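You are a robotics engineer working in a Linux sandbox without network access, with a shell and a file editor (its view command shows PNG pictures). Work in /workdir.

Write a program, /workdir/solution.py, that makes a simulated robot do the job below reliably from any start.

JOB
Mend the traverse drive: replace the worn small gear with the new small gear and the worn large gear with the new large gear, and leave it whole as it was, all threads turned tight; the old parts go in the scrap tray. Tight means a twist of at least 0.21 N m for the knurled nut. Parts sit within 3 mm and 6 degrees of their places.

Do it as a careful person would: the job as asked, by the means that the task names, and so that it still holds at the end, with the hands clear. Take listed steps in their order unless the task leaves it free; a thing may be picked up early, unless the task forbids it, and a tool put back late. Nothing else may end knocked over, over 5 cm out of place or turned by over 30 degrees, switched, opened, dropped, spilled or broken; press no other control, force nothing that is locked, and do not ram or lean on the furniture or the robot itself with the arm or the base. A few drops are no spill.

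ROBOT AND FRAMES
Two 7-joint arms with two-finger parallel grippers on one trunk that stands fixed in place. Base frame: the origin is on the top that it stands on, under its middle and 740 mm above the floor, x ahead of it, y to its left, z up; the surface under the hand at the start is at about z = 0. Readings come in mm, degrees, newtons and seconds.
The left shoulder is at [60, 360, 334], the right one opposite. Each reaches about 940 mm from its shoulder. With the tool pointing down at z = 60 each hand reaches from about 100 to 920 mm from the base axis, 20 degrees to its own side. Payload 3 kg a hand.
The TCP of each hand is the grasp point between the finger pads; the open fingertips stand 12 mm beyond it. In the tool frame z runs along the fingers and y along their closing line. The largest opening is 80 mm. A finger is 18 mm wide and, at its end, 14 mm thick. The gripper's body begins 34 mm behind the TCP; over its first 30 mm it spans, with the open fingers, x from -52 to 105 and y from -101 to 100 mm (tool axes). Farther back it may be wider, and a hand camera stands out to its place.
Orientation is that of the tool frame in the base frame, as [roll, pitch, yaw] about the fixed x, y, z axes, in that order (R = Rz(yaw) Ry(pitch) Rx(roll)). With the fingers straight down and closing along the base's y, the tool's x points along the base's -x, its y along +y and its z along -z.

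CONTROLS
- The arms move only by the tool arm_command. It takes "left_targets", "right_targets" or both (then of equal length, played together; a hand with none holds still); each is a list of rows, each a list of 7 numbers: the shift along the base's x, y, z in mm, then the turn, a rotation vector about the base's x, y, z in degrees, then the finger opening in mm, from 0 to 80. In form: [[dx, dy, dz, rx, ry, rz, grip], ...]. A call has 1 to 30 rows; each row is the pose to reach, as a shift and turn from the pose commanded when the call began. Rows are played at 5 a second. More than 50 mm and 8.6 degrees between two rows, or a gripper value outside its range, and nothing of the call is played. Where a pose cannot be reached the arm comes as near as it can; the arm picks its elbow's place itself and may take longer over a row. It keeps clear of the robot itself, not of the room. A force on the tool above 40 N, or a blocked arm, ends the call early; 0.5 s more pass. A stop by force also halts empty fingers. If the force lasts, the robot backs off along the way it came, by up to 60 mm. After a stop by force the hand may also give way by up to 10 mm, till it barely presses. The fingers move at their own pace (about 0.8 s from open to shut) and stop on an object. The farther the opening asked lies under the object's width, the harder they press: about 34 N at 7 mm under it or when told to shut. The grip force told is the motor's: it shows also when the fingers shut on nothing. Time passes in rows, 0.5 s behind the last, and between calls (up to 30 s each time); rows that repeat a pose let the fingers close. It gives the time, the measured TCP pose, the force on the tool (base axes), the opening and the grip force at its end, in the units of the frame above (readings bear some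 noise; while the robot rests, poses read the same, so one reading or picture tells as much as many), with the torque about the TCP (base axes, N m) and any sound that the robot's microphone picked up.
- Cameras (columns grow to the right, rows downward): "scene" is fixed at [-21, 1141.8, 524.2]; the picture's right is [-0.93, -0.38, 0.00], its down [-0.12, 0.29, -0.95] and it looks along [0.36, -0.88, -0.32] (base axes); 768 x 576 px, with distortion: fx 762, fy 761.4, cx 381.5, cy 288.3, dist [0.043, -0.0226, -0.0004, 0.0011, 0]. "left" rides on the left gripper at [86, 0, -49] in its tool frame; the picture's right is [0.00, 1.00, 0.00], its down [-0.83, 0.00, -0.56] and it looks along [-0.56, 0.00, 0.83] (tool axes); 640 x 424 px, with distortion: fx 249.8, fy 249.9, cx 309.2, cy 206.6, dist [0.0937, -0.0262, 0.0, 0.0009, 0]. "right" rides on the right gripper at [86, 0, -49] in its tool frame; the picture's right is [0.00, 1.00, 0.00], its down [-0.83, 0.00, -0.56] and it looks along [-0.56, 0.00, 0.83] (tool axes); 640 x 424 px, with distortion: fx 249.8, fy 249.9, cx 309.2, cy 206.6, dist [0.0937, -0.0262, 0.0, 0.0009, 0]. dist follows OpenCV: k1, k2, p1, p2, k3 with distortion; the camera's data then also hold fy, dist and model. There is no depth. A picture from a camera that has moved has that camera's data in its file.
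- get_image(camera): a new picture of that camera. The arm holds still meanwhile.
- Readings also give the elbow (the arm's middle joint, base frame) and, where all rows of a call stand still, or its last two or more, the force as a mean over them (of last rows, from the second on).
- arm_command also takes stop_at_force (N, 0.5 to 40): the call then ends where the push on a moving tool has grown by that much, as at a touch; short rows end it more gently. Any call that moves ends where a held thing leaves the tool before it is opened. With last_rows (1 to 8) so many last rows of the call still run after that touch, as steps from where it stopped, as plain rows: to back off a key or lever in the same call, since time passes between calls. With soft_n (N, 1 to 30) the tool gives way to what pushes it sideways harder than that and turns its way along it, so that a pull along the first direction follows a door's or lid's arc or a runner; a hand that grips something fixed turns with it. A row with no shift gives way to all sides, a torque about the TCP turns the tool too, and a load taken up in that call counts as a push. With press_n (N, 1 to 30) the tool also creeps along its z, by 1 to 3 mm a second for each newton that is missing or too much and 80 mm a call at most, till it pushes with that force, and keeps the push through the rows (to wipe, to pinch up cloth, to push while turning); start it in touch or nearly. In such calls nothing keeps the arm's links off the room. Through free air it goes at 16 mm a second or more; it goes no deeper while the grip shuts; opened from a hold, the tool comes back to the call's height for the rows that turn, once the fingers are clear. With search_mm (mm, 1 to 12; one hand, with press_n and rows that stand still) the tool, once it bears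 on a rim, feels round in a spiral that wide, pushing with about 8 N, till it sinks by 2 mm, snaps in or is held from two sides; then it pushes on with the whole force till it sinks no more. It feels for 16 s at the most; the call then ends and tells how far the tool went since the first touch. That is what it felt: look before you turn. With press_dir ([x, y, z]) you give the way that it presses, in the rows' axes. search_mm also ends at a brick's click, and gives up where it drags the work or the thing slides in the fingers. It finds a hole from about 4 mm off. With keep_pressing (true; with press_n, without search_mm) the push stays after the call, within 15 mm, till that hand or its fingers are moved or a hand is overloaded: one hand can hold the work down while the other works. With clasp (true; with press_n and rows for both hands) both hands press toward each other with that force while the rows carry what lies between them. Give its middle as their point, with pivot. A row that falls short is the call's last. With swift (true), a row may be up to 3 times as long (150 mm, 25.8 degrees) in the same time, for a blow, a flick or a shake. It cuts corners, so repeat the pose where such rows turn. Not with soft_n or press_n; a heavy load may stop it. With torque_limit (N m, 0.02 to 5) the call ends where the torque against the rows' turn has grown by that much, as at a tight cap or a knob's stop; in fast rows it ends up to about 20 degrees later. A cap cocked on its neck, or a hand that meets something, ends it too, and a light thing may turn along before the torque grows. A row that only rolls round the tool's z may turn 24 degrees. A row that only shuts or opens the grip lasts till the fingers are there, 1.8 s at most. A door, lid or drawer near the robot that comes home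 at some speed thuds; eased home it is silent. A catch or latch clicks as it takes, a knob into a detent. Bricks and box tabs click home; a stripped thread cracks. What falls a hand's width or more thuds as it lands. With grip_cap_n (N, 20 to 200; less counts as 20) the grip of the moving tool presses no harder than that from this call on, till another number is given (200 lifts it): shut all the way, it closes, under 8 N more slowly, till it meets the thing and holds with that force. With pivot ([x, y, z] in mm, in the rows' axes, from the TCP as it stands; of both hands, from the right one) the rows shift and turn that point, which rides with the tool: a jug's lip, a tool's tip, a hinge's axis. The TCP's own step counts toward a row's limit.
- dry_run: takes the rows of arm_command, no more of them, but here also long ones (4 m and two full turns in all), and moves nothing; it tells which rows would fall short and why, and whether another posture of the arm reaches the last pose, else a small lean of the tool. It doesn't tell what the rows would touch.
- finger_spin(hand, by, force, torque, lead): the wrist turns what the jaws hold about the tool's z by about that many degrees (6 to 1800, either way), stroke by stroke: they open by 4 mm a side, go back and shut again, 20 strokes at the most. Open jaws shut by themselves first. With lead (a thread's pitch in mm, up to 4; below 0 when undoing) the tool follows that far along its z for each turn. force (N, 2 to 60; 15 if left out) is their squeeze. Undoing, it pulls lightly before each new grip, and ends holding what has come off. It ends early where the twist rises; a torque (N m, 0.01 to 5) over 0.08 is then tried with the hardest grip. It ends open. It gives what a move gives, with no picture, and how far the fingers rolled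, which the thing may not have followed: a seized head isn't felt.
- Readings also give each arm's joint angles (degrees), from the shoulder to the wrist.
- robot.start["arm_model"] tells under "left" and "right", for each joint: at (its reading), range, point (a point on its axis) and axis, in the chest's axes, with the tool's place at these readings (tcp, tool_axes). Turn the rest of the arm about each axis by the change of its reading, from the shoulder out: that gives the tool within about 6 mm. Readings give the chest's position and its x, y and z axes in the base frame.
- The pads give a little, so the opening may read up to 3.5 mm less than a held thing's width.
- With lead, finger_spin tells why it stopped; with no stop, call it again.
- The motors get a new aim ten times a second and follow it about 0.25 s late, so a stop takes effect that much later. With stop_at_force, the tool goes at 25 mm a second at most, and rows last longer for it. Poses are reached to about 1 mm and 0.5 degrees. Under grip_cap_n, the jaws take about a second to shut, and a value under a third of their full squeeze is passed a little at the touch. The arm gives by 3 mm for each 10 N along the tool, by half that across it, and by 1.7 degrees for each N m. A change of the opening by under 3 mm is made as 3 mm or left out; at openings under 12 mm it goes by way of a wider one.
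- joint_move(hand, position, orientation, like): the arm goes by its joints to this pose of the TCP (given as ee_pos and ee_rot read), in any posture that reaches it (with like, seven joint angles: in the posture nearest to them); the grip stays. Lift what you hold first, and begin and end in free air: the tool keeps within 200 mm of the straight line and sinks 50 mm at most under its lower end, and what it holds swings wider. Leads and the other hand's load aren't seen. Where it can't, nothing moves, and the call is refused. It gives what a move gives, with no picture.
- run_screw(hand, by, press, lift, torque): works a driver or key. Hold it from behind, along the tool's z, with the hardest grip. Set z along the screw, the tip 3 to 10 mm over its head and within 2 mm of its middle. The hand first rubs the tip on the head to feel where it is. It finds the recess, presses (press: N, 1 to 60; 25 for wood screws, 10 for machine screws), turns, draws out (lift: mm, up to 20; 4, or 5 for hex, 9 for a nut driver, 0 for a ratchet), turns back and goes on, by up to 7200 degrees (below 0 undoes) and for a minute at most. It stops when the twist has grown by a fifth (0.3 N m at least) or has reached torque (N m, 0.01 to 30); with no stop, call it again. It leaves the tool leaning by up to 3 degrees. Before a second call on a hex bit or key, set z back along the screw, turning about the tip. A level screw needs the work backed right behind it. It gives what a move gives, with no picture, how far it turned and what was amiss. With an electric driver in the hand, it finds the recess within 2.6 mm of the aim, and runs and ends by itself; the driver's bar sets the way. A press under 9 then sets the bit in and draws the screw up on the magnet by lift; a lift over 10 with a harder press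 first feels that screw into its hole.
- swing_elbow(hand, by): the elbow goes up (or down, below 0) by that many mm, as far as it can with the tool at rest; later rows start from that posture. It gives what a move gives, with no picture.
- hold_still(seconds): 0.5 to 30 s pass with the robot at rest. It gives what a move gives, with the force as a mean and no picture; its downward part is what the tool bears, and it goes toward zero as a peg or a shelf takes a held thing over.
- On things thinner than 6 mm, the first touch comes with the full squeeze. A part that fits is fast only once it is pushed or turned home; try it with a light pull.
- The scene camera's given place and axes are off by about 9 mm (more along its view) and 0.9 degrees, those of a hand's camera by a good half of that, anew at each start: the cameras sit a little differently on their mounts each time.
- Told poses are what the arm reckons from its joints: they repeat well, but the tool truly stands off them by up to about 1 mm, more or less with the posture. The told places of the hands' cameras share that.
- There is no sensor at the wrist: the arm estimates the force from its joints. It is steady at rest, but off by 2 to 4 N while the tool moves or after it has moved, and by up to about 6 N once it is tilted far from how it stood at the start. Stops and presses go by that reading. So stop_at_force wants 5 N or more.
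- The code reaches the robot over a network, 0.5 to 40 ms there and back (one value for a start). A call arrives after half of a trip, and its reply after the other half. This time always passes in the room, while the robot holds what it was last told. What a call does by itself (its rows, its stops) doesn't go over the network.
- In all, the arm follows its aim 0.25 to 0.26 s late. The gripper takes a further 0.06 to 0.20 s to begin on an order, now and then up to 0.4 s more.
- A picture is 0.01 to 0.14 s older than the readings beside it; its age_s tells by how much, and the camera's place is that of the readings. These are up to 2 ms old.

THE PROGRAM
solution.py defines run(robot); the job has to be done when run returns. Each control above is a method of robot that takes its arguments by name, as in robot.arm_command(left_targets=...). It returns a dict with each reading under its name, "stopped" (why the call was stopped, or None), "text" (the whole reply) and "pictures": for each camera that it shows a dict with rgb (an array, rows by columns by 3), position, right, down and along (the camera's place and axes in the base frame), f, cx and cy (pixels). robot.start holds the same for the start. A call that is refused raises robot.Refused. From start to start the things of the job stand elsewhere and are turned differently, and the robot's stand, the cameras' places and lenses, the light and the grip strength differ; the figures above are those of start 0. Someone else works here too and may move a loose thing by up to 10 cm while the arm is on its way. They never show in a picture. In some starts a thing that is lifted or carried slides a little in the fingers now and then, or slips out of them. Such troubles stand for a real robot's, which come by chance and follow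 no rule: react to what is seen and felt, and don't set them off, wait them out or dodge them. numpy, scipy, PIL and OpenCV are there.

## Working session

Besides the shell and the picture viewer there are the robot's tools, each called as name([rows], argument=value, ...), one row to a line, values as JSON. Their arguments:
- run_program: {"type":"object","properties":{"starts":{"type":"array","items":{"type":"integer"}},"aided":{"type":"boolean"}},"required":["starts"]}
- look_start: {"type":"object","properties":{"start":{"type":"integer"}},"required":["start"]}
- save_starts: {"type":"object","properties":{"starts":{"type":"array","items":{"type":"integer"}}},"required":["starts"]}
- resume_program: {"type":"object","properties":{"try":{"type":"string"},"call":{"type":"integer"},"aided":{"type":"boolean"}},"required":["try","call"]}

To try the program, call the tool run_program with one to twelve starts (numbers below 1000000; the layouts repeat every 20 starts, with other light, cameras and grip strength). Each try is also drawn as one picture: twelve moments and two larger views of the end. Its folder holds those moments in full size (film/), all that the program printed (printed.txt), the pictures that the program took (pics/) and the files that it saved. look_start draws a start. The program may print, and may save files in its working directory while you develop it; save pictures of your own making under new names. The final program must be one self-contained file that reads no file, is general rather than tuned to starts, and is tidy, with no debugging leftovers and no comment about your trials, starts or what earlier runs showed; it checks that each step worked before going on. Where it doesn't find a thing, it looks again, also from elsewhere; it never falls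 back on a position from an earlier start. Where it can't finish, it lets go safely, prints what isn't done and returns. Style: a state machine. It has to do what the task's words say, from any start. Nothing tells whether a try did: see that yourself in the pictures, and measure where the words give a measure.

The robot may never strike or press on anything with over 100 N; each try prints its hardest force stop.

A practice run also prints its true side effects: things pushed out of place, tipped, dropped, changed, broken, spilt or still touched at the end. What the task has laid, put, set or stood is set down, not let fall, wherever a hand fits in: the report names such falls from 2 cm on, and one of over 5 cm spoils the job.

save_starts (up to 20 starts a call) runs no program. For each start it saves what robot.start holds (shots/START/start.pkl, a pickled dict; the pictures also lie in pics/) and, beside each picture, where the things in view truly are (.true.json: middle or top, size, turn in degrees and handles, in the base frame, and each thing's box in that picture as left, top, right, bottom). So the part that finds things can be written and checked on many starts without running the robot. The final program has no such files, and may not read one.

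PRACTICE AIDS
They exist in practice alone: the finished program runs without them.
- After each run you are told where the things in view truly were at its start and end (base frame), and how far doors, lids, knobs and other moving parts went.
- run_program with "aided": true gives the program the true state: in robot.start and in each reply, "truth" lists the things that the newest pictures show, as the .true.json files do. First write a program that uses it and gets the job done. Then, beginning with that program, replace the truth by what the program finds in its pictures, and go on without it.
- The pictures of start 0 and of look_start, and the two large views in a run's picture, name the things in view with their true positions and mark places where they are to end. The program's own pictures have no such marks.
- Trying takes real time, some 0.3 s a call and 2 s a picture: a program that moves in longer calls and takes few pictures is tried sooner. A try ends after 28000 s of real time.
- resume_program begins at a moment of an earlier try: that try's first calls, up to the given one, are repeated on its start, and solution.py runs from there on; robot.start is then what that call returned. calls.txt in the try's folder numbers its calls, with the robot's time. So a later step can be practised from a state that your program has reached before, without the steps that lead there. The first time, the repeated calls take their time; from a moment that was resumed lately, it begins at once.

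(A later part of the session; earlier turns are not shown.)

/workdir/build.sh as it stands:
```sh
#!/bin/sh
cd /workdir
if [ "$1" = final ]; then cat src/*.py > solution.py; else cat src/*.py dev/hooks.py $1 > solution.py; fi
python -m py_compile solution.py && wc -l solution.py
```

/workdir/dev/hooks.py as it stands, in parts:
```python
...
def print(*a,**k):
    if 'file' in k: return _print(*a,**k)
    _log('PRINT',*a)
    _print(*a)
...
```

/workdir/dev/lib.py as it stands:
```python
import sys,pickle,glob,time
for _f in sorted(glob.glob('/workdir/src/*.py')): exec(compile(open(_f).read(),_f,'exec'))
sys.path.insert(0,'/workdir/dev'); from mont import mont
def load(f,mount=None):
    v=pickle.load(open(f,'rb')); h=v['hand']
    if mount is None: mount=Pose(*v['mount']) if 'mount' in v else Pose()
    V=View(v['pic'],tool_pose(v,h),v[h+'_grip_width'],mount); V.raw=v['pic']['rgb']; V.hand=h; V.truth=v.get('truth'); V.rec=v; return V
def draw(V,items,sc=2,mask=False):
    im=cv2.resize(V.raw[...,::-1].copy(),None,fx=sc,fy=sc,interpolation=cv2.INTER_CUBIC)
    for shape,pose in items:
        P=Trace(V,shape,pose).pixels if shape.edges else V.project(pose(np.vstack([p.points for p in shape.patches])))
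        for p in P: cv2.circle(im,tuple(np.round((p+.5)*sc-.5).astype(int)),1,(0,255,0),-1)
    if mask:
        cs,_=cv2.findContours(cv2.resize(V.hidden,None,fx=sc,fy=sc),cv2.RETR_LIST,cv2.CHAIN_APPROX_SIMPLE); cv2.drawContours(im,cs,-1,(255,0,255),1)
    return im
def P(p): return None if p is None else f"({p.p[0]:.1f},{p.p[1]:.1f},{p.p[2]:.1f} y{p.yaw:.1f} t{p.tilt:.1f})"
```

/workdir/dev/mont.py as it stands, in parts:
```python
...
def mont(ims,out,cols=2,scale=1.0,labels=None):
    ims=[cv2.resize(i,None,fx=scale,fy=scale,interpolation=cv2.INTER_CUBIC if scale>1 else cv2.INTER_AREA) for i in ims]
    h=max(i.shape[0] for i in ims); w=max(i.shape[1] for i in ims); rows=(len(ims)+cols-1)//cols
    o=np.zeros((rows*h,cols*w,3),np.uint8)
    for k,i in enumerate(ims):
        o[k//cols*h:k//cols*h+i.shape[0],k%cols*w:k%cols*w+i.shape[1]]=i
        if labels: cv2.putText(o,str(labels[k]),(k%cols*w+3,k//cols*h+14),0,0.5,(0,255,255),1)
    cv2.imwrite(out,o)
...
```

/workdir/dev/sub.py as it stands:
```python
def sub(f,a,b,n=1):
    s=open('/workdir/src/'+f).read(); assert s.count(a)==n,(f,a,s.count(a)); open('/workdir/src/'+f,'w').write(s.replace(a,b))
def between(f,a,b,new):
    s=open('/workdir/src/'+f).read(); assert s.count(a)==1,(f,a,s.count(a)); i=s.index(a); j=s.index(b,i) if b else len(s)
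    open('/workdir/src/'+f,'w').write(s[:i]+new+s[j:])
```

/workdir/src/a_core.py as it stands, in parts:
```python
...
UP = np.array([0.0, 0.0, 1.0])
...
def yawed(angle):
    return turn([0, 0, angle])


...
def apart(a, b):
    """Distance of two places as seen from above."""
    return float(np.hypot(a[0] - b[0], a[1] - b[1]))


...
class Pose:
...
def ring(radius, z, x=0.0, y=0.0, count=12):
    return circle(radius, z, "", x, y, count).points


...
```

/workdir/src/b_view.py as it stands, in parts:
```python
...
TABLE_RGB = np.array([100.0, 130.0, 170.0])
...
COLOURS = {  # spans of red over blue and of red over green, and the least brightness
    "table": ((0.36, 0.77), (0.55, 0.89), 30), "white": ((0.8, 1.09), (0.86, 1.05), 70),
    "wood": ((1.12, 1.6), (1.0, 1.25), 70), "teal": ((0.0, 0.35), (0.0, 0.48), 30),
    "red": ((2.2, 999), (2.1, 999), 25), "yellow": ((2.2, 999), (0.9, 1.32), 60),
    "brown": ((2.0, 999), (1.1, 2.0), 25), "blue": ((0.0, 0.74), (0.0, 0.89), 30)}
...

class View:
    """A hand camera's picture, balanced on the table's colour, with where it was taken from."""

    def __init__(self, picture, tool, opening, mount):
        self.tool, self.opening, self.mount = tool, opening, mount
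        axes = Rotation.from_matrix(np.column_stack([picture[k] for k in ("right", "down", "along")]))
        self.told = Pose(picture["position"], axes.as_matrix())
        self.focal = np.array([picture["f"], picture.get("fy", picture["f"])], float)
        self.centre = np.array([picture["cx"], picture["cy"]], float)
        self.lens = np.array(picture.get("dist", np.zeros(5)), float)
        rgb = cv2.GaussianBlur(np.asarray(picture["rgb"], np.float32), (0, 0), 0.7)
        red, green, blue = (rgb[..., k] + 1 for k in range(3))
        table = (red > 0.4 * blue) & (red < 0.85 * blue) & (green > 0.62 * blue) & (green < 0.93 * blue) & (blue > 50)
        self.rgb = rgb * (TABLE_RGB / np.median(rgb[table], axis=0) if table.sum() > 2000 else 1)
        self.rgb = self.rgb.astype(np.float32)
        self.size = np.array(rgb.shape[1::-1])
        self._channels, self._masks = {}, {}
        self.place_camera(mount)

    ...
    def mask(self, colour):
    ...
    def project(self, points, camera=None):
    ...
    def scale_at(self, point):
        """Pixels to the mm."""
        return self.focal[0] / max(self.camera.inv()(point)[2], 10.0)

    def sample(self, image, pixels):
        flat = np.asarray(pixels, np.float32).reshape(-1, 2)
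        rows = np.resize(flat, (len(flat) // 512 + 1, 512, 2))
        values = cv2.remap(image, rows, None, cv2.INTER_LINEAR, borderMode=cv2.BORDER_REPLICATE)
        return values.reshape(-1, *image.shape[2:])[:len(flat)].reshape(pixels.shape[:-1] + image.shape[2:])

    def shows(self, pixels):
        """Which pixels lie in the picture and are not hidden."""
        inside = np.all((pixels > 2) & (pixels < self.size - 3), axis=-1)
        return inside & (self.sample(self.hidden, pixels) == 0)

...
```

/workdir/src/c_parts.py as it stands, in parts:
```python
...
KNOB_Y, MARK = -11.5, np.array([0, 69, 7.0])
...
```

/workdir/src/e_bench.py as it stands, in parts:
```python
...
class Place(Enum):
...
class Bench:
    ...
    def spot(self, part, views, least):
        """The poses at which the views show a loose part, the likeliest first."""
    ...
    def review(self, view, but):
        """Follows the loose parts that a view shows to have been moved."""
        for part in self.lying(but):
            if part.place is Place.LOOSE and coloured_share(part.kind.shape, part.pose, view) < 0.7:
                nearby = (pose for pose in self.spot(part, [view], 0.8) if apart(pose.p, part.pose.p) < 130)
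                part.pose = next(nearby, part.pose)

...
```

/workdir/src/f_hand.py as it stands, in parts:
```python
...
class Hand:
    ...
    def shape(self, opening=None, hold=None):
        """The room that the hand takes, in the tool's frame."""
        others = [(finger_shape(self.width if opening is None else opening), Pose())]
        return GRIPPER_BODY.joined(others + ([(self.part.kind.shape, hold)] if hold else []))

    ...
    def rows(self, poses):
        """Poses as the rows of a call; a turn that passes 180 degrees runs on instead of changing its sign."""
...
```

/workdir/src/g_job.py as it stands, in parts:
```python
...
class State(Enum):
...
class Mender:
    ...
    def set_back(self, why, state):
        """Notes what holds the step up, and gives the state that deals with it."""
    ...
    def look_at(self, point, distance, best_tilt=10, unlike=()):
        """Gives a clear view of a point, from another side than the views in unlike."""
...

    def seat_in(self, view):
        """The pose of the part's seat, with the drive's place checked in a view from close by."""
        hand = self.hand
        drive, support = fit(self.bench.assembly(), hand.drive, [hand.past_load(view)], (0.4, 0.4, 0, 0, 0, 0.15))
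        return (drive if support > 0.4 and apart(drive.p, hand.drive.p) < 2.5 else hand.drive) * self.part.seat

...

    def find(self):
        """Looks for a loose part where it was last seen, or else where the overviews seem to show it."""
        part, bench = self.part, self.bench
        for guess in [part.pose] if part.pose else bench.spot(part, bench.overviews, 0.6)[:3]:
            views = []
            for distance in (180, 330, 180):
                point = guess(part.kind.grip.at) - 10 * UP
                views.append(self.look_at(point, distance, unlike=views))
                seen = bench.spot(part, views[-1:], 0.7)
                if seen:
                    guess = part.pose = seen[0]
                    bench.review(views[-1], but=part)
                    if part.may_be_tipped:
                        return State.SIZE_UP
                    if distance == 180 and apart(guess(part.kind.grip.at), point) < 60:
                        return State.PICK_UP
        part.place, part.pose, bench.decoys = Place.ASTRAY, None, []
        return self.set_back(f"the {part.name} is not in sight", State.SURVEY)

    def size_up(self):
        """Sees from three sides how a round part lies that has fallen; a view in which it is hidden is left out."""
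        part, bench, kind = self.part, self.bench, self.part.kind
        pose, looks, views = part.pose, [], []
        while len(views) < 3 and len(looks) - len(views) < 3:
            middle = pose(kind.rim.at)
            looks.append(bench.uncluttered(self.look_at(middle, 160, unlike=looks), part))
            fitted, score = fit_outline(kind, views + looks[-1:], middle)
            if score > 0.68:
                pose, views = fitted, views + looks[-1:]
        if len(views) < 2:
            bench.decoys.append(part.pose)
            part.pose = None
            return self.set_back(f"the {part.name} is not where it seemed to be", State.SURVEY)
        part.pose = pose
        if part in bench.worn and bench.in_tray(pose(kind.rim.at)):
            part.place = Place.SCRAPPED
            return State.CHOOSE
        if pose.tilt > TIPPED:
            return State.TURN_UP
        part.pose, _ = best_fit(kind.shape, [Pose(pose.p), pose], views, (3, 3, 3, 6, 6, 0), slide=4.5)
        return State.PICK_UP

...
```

```bash
cd /workdir && grep -n "STATE\|PRINT\|  part\|bench" runs/036_start137/log.txt | awk -F: '$1>600' | cut -c1-170 | tail -90; python3 - <<'E'
import cv2
for c in ('left','right','scene'):
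    import glob
    f=glob.glob(f'/workdir/runs/036_start137/pics/000_{c}.png')
    if f: print(c,cv2.imread(f[0]).mean((0,1)))
E
```

```text
607:[1083 c479]   bench (269.6,-79.6,0.0 h-0.2 t0.0) (321.0,-419.8,0.0 h-0.0 t0.0) (319.4,199.5,0.0 h0.0 t0.0) (484.9,19.2,0.0 h-9.0 t0.0) None (177.7,178.7,2.5 h0.0 t1.8
608:[1083 c479] STATE FIND new small gear
999:[1121 c856] PRINT Held up: no hand reaches a place to look from.
1000:[1121 c856] STATE RECOVER new small gear
1002:[1137 c857] STATE FIND new small gear
1273:[1170 c1113] PRINT Held up: no hand reaches a place to look from.
1274:[1170 c1113] STATE RECOVER new small gear
1276:[1184 c1114] STATE FIND new small gear
1547:[1215 c1370] PRINT Held up: no hand reaches a place to look from.
1548:[1215 c1370] STATE RECOVER new small gear
1550:[1228 c1371] STATE FIND new small gear
1821:[1260 c1628] PRINT Held up: no hand reaches a place to look from.
1822:[1260 c1628] STATE RECOVER new small gear
1824:[1273 c1629] STATE FIND new small gear
2095:[1306 c1885] PRINT Held up: no hand reaches a place to look from.
2096:[1306 c1885] STATE RECOVER new small gear
2098:[1320 c1886] STATE FIND new small gear
2369:[1352 c2142] PRINT Held up: no hand reaches a place to look from.
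2370:[1352 c2142] STATE RECOVER new small gear
2372:[1366 c2143] STATE FIND new small gear
2643:[1397 c2399] PRINT Held up: no hand reaches a place to look from.
2644:[1397 c2399] STATE RECOVER new small gear
2646:[1411 c2400] STATE FIND new small gear
2917:[1444 c2656] PRINT Held up: no hand reaches a place to look from.
2918:[1444 c2656] STATE GIVE_UP new small gear
2923:[1463 c2660] PRINT Not done: the new small gear is not fitted.
2924:[1463 c2660] PRINT Not done: the new large gear is not fitted.
2925:[1463 c2660] PRINT Not done: the bridge is not fitted.
2926:[1463 c2660] PRINT Not done: the nut at the pinion's end is not fitted.
2927:[1463 c2660] PRINT Not done: the nut at the far end is not fitted.
left [127.7728921  134.8459832  131.54120725]
right [31.46695534 28.3637898  24.41577978]
scene [137.6279116  128.6915238  115.24925175]
```

```bash
cd /workdir && cat > dev/t_white.py <<'E'
exec(open('/workdir/dev/lib.py').read())
import os
seen=set(); rows=[]
for d in sorted(glob.glob('/workdir/runs/*_start*'),reverse=True):
    s=int(d.split('start')[-1])
    if s in seen or not os.path.exists(d+'/v012.pkl'): continue
    seen.add(s); out={}
    for f in sorted(glob.glob(d+'/v0*.pkl'))[:14]:
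        v=pickle.load(open(f,'rb'))
        if 'pic' not in v or not v.get('truth') or 'mount' not in v: continue
        ts=[t for t in v['truth'] if 'new' in t['name'] and 'centre' in t]
        if not ts: continue
        V=load(f)
        for t in ts:
            c=np.array(t['centre']); 
            if c[2]>16: continue
            px=V.project(np.array([[c[0],c[1],10]])); 
            if not V.shows(px).all(): continue
            x,y=np.round(px[0]).astype(int); r=int(16*V.scale_at(c))+3
            a=V.rgb[max(y-r,0):y+r,max(x-r,0):x+r].reshape(-1,3); raw=V.raw[max(y-r,0):y+r,max(x-r,0):x+r].reshape(-1,3)
            k=np.argsort(-a[:,0])[:len(a)//4]
            out.setdefault(V.hand,[]).append([np.median(a[k,0]/a[k,2]),np.median(a[k,0]/a[k,1]),(raw[k].max(1)>250).mean(),np.median(raw[k,0]),np.median(raw[k,2])])
    for h,a in out.items():
        a=np.array(a); rows.append((a[:,0].min(),s,h,np.median(a[:,0]),a[:,0].max(),a[:,1].min(),a[:,1].max(),a[:,2].max(),a[:,3].max(),a[:,4].max()))
rows.sort()
print(len(rows))
for r in rows[:10]+rows[-5:]: print('min r/b %.2f s%d %s med %.2f max %.2f r/g %.2f-%.2f sat %.2f rawR %.0f rawB %.0f'%r)
E
python3 dev/t_white.py
```

```text
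0
```

```bash
cd /workdir && python3 - <<'E'
import pickle
v=pickle.load(open('runs/036_start137/v002.pkl','rb'))
for t in v['truth'][:14]: print({k:x for k,x in t.items() if k in('name','centre','middle','top')}, list(t.keys()))
E
```

```text
{'name': 'brass pinion', 'centre': [270.0, -34.0, 30.0]} ['name', 'centre', 'size', 'yaw', 'tilt', 'foot_top_z']
{'name': 'small gear', 'centre': [186.0, 19.0, 12.0]} ['name', 'centre', 'size', 'yaw', 'tilt', 'foot_top_z']
{'name': 'large gear', 'centre': [176.0, 181.0, 12.0]} ['name', 'centre', 'size', 'yaw', 'tilt', 'foot_top_z']
{'name': 'shaft bridge', 'centre': [270.0, -80.0, 57.0]} ['name', 'centre', 'size', 'yaw', 'tilt', 'foot_top_z']
{'name': 'knurled nut', 'centre': [270.0, 14.0, 59.0]} ['name', 'centre', 'size', 'yaw', 'tilt', 'foot_top_z']
{'name': 'knurled nut', 'centre': [270.0, -174.0, 59.0]} ['name', 'centre', 'size', 'yaw', 'tilt', 'foot_top_z']
{'name': 'worn small gear', 'centre': [270.0, -68.0, 30.0]} ['name', 'centre', 'size', 'yaw', 'tilt', 'foot_top_z']
{'name': 'worn large gear', 'centre': [270.0, -114.0, 30.0]} ['name', 'centre', 'size', 'yaw', 'tilt', 'foot_top_z']
{'name': 'scrap tray', 'top': [320.0, -420.0, 4.0]} ['name', 'top', 'size', 'yaw']
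{'name': 'spares board', 'centre': [320.0, 200.0, 12.0]} ['name', 'centre', 'size', 'yaw', 'tilt', 'foot_top_z']
{'name': 'leaflet', 'centre': [640.0, 37.0, 133.0]} ['name', 'centre', 'size', 'yaw', 'tilt', 'foot_top_z']
{'name': 'scrap tray', 'centre': [320.0, -420.0, 18.0]} ['name', 'centre', 'size', 'yaw', 'tilt', 'foot_top_z']
```

```bash
cd /workdir && sed -i "s/'new' in t\['name'\]/t['name'] in ('small gear','large gear')/" dev/t_white.py && python3 dev/t_white.py
```

```text
224
min r/b 0.79 s12 left med 0.88 max 0.91 r/g 0.86-0.93 sat 1.00 rawR 255 rawB 245
min r/b 0.83 s59 right med 0.89 max 0.92 r/g 0.88-0.94 sat 0.81 rawR 255 rawB 230
min r/b 0.84 s4 right med 0.90 max 0.91 r/g 0.88-0.93 sat 0.97 rawR 255 rawB 226
min r/b 0.85 s123 left med 0.88 max 0.92 r/g 0.91-0.94 sat 1.00 rawR 255 rawB 247
min r/b 0.85 s128 left med 0.88 max 0.92 r/g 0.91-0.94 sat 0.95 rawR 255 rawB 239
min r/b 0.85 s99 right med 0.90 max 0.94 r/g 0.92-0.95 sat 0.87 rawR 255 rawB 238
min r/b 0.86 s56 right med 0.90 max 0.93 r/g 0.94-0.95 sat 0.93 rawR 255 rawB 250
min r/b 0.86 s4 left med 0.89 max 0.90 r/g 0.90-0.93 sat 1.00 rawR 255 rawB 225
min r/b 0.87 s59 left med 0.91 max 0.93 r/g 0.90-0.94 sat 0.82 rawR 255 rawB 227
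min r/b 0.88 s134 right med 0.90 max 0.94 r/g 0.92-0.94 sat 1.00 rawR 255 rawB 245
min r/b 0.99 s119 right med 1.01 max 1.08 r/g 0.99-1.07 sat 1.00 rawR 251 rawB 255
min r/b 0.99 s45 left med 0.99 max 1.03 r/g 0.99-1.01 sat 0.00 rawR 215 rawB 205
min r/b 1.00 s63 left med 1.01 max 1.03 r/g 1.00-1.02 sat 0.00 rawR 201 rawB 201
min r/b 1.00 s63 right med 1.02 max 1.03 r/g 1.00-1.01 sat 0.00 rawR 192 rawB 190
min r/b 1.05 s137 right med 1.06 max 1.08 r/g 0.96-1.04 sat 0.00 rawR 76 rawB 72
```

```bash
cd /workdir && cp -r src old/src_036 && python3 - <<'E'
exec(open('/workdir/dev/sub.py').read())
sub('b_view.py','''class View:
    """A hand camera's picture''','''def balanced(picture):
    """A picture scaled so that the table has its usual colour; a channel that was overexposed is made up to white."""
    rgb = cv2.GaussianBlur(np.asarray(picture, np.float32), (0, 0), 0.7)
    red, green, blue = (rgb[..., k] + 1 for k in range(3))
    table = ((red > 0.4 * blue) & (red < 0.85 * blue) & (green > 0.62 * blue) & (green < 0.93 * blue)
             & (blue > np.percentile(blue, 90) / 4))
    scaled = rgb * (TABLE_RGB / np.median(rgb[table], axis=0) if table.sum() > 2000 else 1)
    return np.maximum(scaled, 0.92 * scaled.max(-1, keepdims=True) * (rgb > 247)).astype(np.float32)


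class View:
    """A hand camera's picture''')
between('b_view.py','        rgb = cv2.GaussianBlur(np.asarray(picture["rgb"]','        self._channels, self._masks','''        self.rgb = balanced(picture["rgb"])
        self.size = np.array(self.rgb.shape[1::-1])
''')
sub('b_view.py','"white": ((0.8, 1.09), (0.86, 1.05), 70)','"white": ((0.8, 1.12), (0.86, 1.07), 70)')
E
sed -n 1,45p src/b_view.py; python3 dev/t_white.py; cat > dev/t137.py <<'E'
exec(open('/workdir/dev/lib.py').read())
ims=[]
def seg(V):
    o=np.zeros(V.raw.shape,np.uint8)
    for c,col in dict(table=(120,60,20),white=(255,255,255),wood=(120,180,220),teal=(160,160,0),red=(0,0,255),brown=(20,70,120),yellow=(0,255,255)).items(): o[V.mask(c)>0]=col
    return o
for f in sys.argv[1:]:
    V=load(f'runs/{f}.pkl')
    bal=np.clip(V.rgb[...,::-1],0,255).astype(np.uint8).copy()
    cv2.putText(bal,f'{f} {V.hand}',(5,20),0,0.6,(0,0,255),2)
    ims+=[bal,seg(V)]
mont(ims,'/tmp/m137.png',4,0.6)
E
python3 dev/t137.py 036_start137/v004 036_start137/v005 036_start137/v007 036_start137/v034 036_start137/v040 036_start137/v050 022_start12/v002 022_start4/v004
```

```text
# ---------------------------------------------------------------- pictures

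TABLE_RGB = np.array([100.0, 130.0, 170.0])
CHANNELS = {"light": [0.4, 0.5, 0.1], "red": [1, -0.5, -0.5], "yellow": [0.5, 0.5, -1], "teal": [-1, 1, 0],
            "grey": [1, -1, 0], "brown": [1.2, 1.2, -1.8]}
COLOURS = {  # spans of red over blue and of red over green, and the least brightness
    "table": ((0.36, 0.77), (0.55, 0.89), 30), "white": ((0.8, 1.12), (0.86, 1.07), 70),
    "wood": ((1.12, 1.6), (1.0, 1.25), 70), "teal": ((0.0, 0.35), (0.0, 0.48), 30),
    "red": ((2.2, 999), (2.1, 999), 25), "yellow": ((2.2, 999), (0.9, 1.32), 60),
    "brown": ((2.0, 999), (1.1, 2.0), 25), "blue": ((0.0, 0.74), (0.0, 0.89), 30)}


def tool_pose(reading, side):
    angles = Rotation.from_euler("xyz", reading[side + "_ee_rot"], degrees=True)
    return Pose(reading[side + "_ee_pos"], angles.as_matrix())


def balanced(picture):
    """A picture scaled so that the table has its usual colour; a channel that was overexposed is made up to white."""
    rgb = cv2.GaussianBlur(np.asarray(picture, np.float32), (0, 0), 0.7)
    red, green, blue = (rgb[..., k] + 1 for k in range(3))
    table = ((red > 0.4 * blue) & (red < 0.85 * blue) & (green > 0.62 * blue) & (green < 0.93 * blue)
             & (blue > np.percentile(blue, 90) / 4))
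    scaled = rgb * (TABLE_RGB / np.median(rgb[table], axis=0) if table.sum() > 2000 else 1)
    return np.maximum(scaled, 0.92 * scaled.max(-1, keepdims=True) * (rgb > 247)).astype(np.float32)


class View:
    """A hand camera's picture, balanced on the table's colour, with where it was taken from."""

    def __init__(self, picture, tool, opening, mount):
        self.tool, self.opening, self.mount = tool, opening, mount
        axes = Rotation.from_matrix(np.column_stack([picture[k] for k in ("right", "down", "along")]))
        self.told = Pose(picture["position"], axes.as_matrix())
        self.focal = np.array([picture["f"], picture.get("fy", picture["f"])], float)
        self.centre = np.array([picture["cx"], picture["cy"]], float)
        self.lens = np.array(picture.get("dist", np.zeros(5)), float)
        self.rgb = balanced(picture["rgb"])
        self.size = np.array(self.rgb.shape[1::-1])
        self._channels, self._masks = {}, {}
        self.place_camera(mount)

    def place_camera(self, mount):
        """Takes the camera to sit off its told place by the given pose."""
        self.mount, self.camera = mount, self.told * mount
224
min r/b 0.90 s136 right med 0.92 max 0.92 r/g 0.94-0.95 sat 0.45 rawR 247 rawB 227
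min r/b 0.90 s50 right med 0.92 max 0.93 r/g 0.94-0.95 sat 0.62 rawR 253 rawB 225
min r/b 0.90 s90 right med 0.92 max 0.92 r/g 0.93-0.95 sat 1.00 rawR 255 rawB 246
min r/b 0.90 s4 right med 0.92 max 0.92 r/g 0.93-0.96 sat 0.98 rawR 255 rawB 226
min r/b 0.90 s128 right med 0.92 max 0.92 r/g 0.93-0.94 sat 0.01 rawR 237 rawB 207
min r/b 0.90 s134 right med 0.92 max 0.94 r/g 0.93-0.98 sat 1.00 rawR 255 rawB 248
min r/b 0.90 s12 right med 0.91 max 0.92 r/g 0.93-0.94 sat 0.12 rawR 236 rawB 223
min r/b 0.90 s4 left med 0.92 max 0.92 r/g 0.93-0.95 sat 1.00 rawR 255 rawB 225
min r/b 0.90 s53 left med 0.92 max 0.93 r/g 0.94-0.99 sat 1.00 rawR 255 rawB 253
min r/b 0.90 s41 left med 0.92 max 0.94 r/g 0.94-0.95 sat 0.44 rawR 245 rawB 230
min r/b 0.99 s119 right med 1.01 max 1.08 r/g 0.99-1.07 sat 1.00 rawR 251 rawB 255
min r/b 0.99 s45 left med 0.99 max 1.03 r/g 0.99-1.01 sat 0.00 rawR 215 rawB 205
min r/b 1.00 s63 left med 1.01 max 1.03 r/g 1.00-1.02 sat 0.00 rawR 201 rawB 201
min r/b 1.00 s63 right med 1.02 max 1.03 r/g 1.00-1.01 sat 0.00 rawR 192 rawB 190
min r/b 1.08 s137 right med 1.15 max 1.18 r/g 1.04-1.10 sat 0.00 rawR 76 rawB 72
```

View /tmp/m137.png

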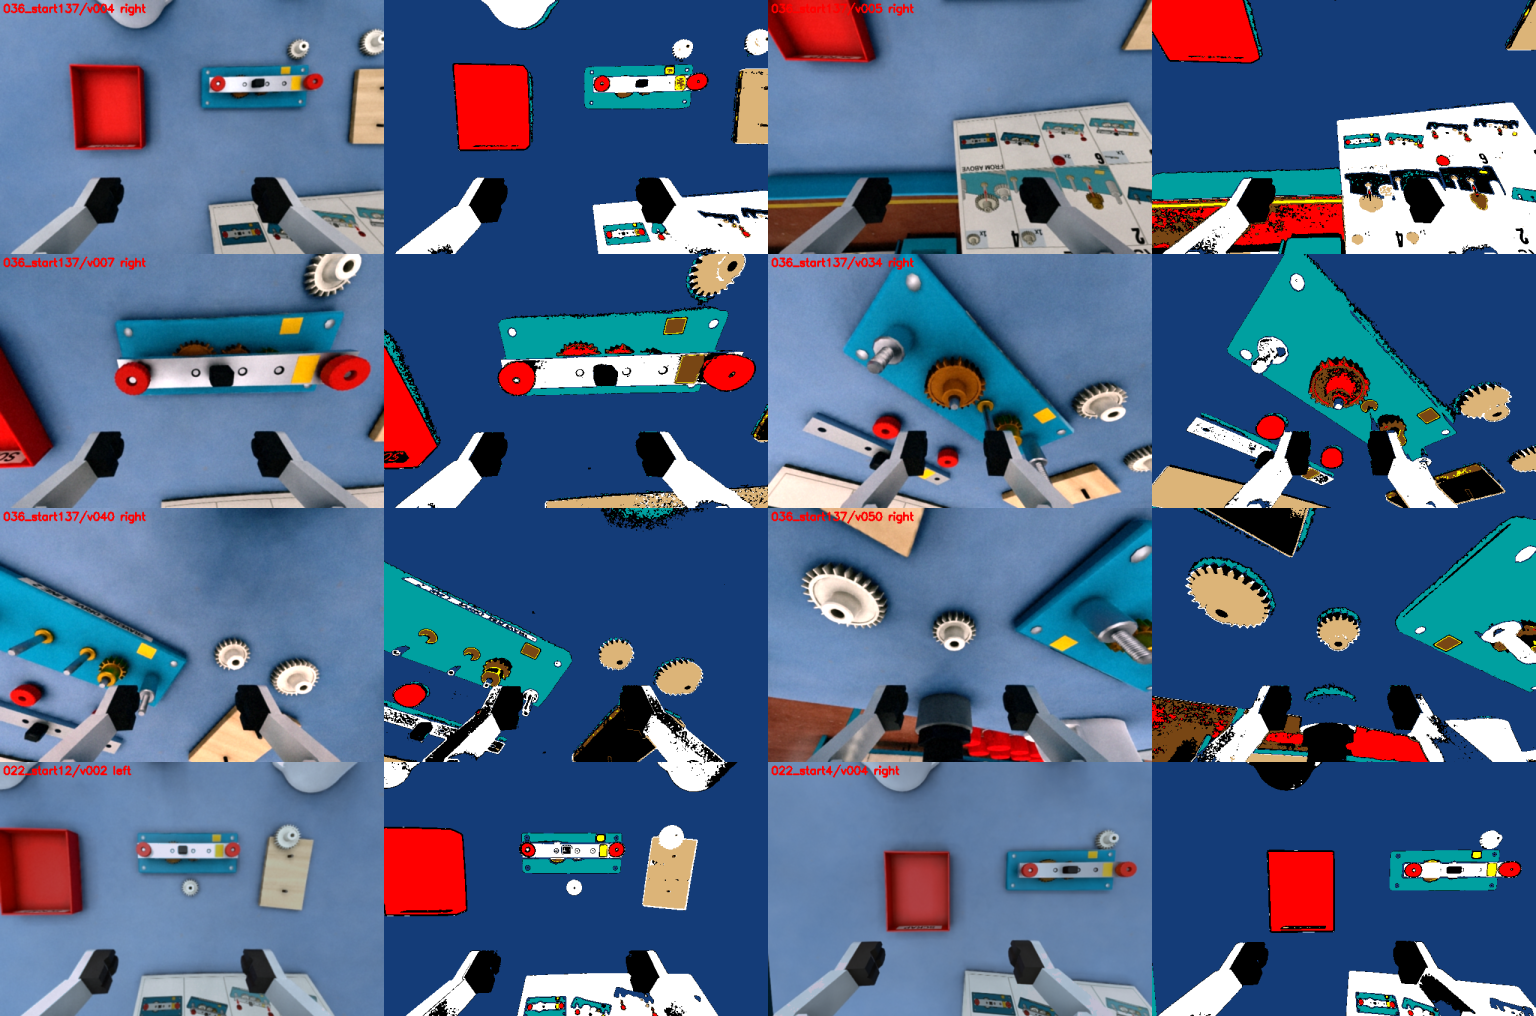

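```bash
cd /workdir && python3 - <<'E'
exec(open('/workdir/dev/sub.py').read())
between('b_view.py','def balanced(picture):','class View:','''def balanced(picture):
    """A picture in such light that the table has its usual colour; an overexposed channel is made up to white."""
    rgb = cv2.GaussianBlur(np.asarray(picture, np.float32), (0, 0), 0.7)
    light, (red, green, blue) = np.interp(rgb, LEVELS, LIGHT), (rgb[..., k] + 1 for k in range(3))
    table = ((red > 0.4 * blue) & (red < 0.85 * blue) & (green > 0.62 * blue) & (green < 0.93 * blue)
             & (blue > np.percentile(blue, 90) / 4))
    gain = np.interp(TABLE_RGB, LEVELS, LIGHT) / np.median(light[table], axis=0) if table.sum() > 2000 else 1
    scaled = np.interp(light * gain, LIGHT, LEVELS)
    return np.maximum(scaled, 0.92 * scaled.max(-1, keepdims=True) * (rgb > 247)).astype(np.float32)


''')
sub('b_view.py','TABLE_RGB = np.array([100.0, 130.0, 170.0])\n','''LEVELS = np.arange(600.0)  # of a picture's channels, and the light that they stand for (sRGB)
LIGHT = np.where(LEVELS < 10.3, LEVELS / 3295, ((LEVELS + 14) / 269) ** 2.4)
TABLE_RGB = np.array([100.0, 130.0, 170.0])
''')
E
cat > dev/t_cols.py <<'E'
exec(open('/workdir/dev/lib.py').read())
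import os
def old(picture):
    rgb = cv2.GaussianBlur(np.asarray(picture, np.float32), (0, 0), 0.7)
    red, green, blue = (rgb[..., k] + 1 for k in range(3))
    table = ((red > 0.4 * blue) & (red < 0.85 * blue) & (green > 0.62 * blue) & (green < 0.93 * blue) & (blue > np.percentile(blue, 90) / 4))
    return (rgb * (TABLE_RGB / np.median(rgb[table], axis=0))).astype(np.float32)
seen=set(); res={}
for d in sorted(glob.glob('/workdir/runs/*_start*'),reverse=True):
    s=int(d.split('start')[-1])
    if s in seen or not os.path.exists(d+'/v040.pkl'): continue
    seen.add(s)
    for f in sorted(glob.glob(d+'/v0*.pkl'))[5:45:2]:
        v=pickle.load(open(f,'rb'))
        if 'pic' not in v or not v.get('truth') or 'mount' not in v or not np.any(v['mount'][0]): continue
        V=load(f); O=old(V.raw); T={t['name']:t for t in v['truth'] if 'centre' in t}
        items=[]
        for n,c,r in (('small gear','white',14),('large gear','white',19),('worn small gear','brown',14),('worn large gear','brown',19)):
            if n in T and T[n].get('tilt',0)<3 and (c=='white' or 'shaft bridge' not in T or apart(T['shaft bridge']['centre'],T[n]['centre'])>70): items.append((c,ring(r,-2)+T[n]['centre']))
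        if 'knurled nut' in T and T['knurled nut'].get('tilt',0)<3: items.append(('red',ring(10,8)+T['knurled nut']['centre']))
        if 'spares board' in T: items.append(('wood',ring(30,0)+T['spares board']['centre']))
        if 'shaft bridge' in T and T['shaft bridge'].get('tilt',0)<3:
            b=T['shaft bridge']
            for yw in (0,90,180,270):
                pts=Pose(np.array(b['centre'])-[0,0,13],yawed(b['yaw']+yw))(ring(5,0)+MARK); px=V.project(pts)
                c=V.sample(V.rgb,px).mean(0)
                if V.shows(px).all() and c[0]>1.8*c[2] and c[1]>1.5*c[2] and c[0]>110: items.append(('yellow',pts))
        for c,pts in items:
            px=V.project(pts); ok=V.shows(px)
            if ok.sum()<8: continue
            row=[]
            for im in (O,V.rgb):
                a=np.median(V.sample(im,px)[ok],0)+2; row+=[a[0]/a[2],a[0]/a[1]]
            res.setdefault(c,{}).setdefault((s,V.hand),[]).append(row)
for c,R in res.items():
    A=np.array([np.median(a,0) for a in R.values() if len(a)>=2]); 
    print(c,len(A),COLOURS[c])
    for k,n in enumerate(('old r/b','old r/g','new r/b','new r/g')): print('  ',n,np.percentile(A[:,k],[0,2,10,50,90,98,100]).round(2), '137r', np.round(np.median(R.get((137,'right'),[[0]*4]),0)[k],2))
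E
time python3 dev/t_cols.py;  python3 dev/t137.py 036_start137/v004 036_start137/v005 036_start137/v007 036_start137/v034 036_start137/v040 036_start137/v050 022_start12/v002 022_start4/v004
```

```text
red 208 ((2.2, 999), (2.1, 999), 25)
   old r/b [ 2.5   2.96  3.43  4.61  6.22  7.69 14.62] 137r 14.62
   old r/g [ 2.35  2.97  3.34  4.02  4.84  5.86 10.58] 137r 10.58
   new r/b [2.47 2.97 3.41 4.38 5.5  6.18 7.1 ] 137r 5.2
   new r/g [2.35 3.05 3.34 3.91 4.64 5.25 5.81] 137r 4.46
yellow 191 ((2.2, 999), (0.9, 1.32), 60)
   old r/b [ 3.66  4.9   5.86 10.43 21.91 29.66 33.54] 137r 27.74
   old r/g [1.14 1.15 1.17 1.19 1.23 1.27 1.63] 137r 1.41
   new r/b [ 3.62  4.82  5.82  8.8  18.54 22.93 26.13] 137r 7.8
   new r/g [1.15 1.15 1.17 1.19 1.22 1.24 1.62] 137r 1.22
white 173 ((0.8, 1.12), (0.86, 1.07), 70)
   old r/b [0.9  0.93 0.94 0.96 1.   1.05 2.03] 137r 1.17
   old r/g [0.93 0.94 0.95 0.97 0.99 1.02 1.82] 137r 1.09
   new r/b [0.9  0.93 0.94 0.96 0.99 1.02 1.89] 137r 1.0
   new r/g [0.93 0.94 0.95 0.97 0.99 1.   1.74] 137r 0.99
brown 112 ((2.0, 999), (1.1, 2.0), 25)
   old r/b [ 1.89  2.8   3.53  4.61  6.18  8.19 13.24] 137r 13.24
   old r/g [ 1.18  1.37  1.38  1.43  1.5   7.18 28.76] 137r 1.88
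   new r/b [1.86 2.85 3.43 4.27 5.34 6.11 7.27] 137r 4.24
   new r/g [ 1.17  1.37  1.39  1.42  1.47  7.25 23.57] 137r 1.47
wood 95 ((1.12, 1.6), (1.0, 1.25), 70)
   old r/b [1.17 1.18 1.2  1.25 1.3  1.34 1.64] 137r 1.64
   old r/g [1.04 1.05 1.06 1.08 1.11 1.13 1.26] 137r 1.26
   new r/b [1.19 1.19 1.21 1.24 1.28 1.3  1.33] 137r 1.29
   new r/g [1.04 1.05 1.07 1.08 1.1  1.11 1.13] 137r 1.1
real	2m29.418s
user	2m23.810s
sys	0m4.758s
```

View /tmp/m137.png

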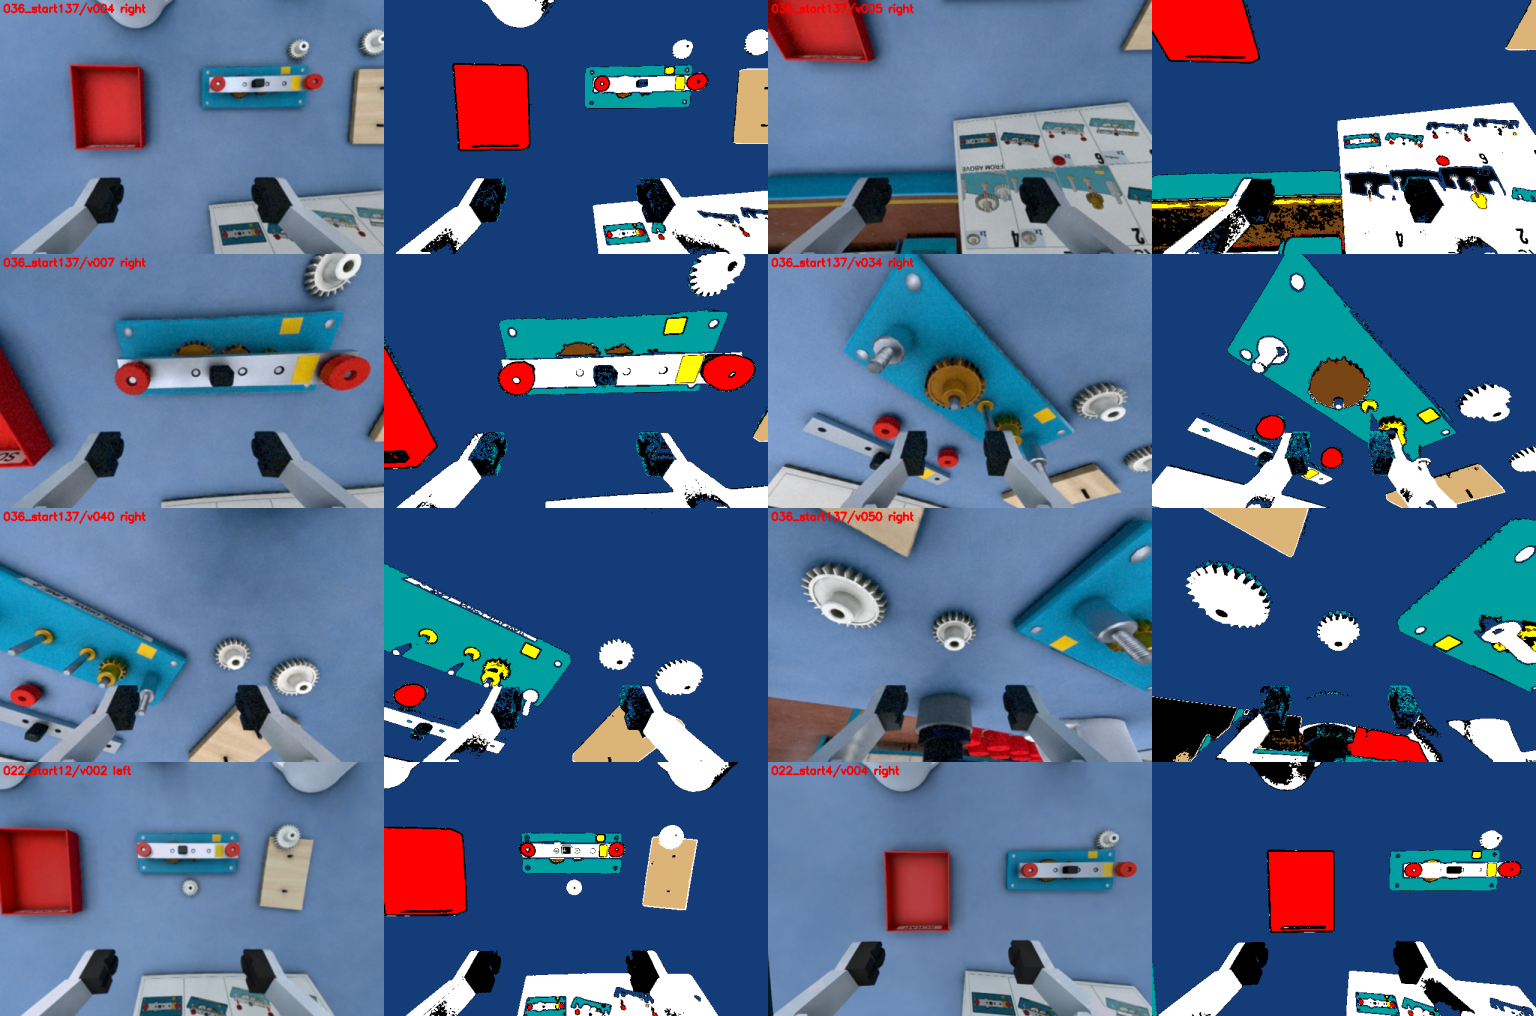

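```bash
cd /workdir && python3 - <<'E'
exec(open('/workdir/dev/sub.py').read())
sub('b_view.py','"white": ((0.8, 1.12), (0.86, 1.07), 70)','"white": ((0.8, 1.1), (0.86, 1.06), 70)')
between('g_job.py','    def find(self):','    def size_up(self):','''    def find(self):
        """Looks for a loose part where it was last seen, or else where the overviews seem to show it."""
        part, bench = self.part, self.bench
        for guess in [part.pose] if part.pose else bench.spot(part, bench.overviews, 0.6)[:3]:
            with contextlib.suppress(OutOfReach):
                if self.close_in(guess):
                    return State.SIZE_UP if part.may_be_tipped else State.PICK_UP
        part.place, part.pose, bench.decoys = Place.ASTRAY, None, []
        return self.set_back(f"the {part.name} is not in sight", State.SURVEY)

''')
sub('g_job.py','''    def seat_in(self, view):''','''    def close_in(self, guess):
        """Looks for the part about a pose, from near and from afar. Tells if it was seen well."""
        part, views = self.part, []
        for distance in (180, 330, 180):
            point = guess(part.kind.grip.at) - 10 * UP
            views.append(self.look_at(point, distance, unlike=views))
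            seen = self.bench.spot(part, views[-1:], 0.7)
            if seen:
                guess = part.pose = seen[0]
                self.bench.review(views[-1], but=part)
                if part.may_be_tipped or distance == 180 and apart(guess(part.kind.grip.at), point) < 60:
                    return True
        return False

    def seat_in(self, view):''')
E
./build.sh && python3 -c "import solution" && awk 'length>120' src/*.py; cat dev/sum.sh
```

```text
1975 solution.py
#!/bin/sh
# sum.sh RUN : per start, time, calls and printed lines
cd /workdir/runs
for d in $1_*; do echo "$d $(tail -1 $d/log.txt | cut -d']' -f1)] $(grep PRINT $d/log.txt | sed 's/PRINT //; s/Held up: //' | cut -c1-${2:-110} | tr '\n' ' ')"; grep -A12 Traceback $d/log.txt | tail -3; done
```

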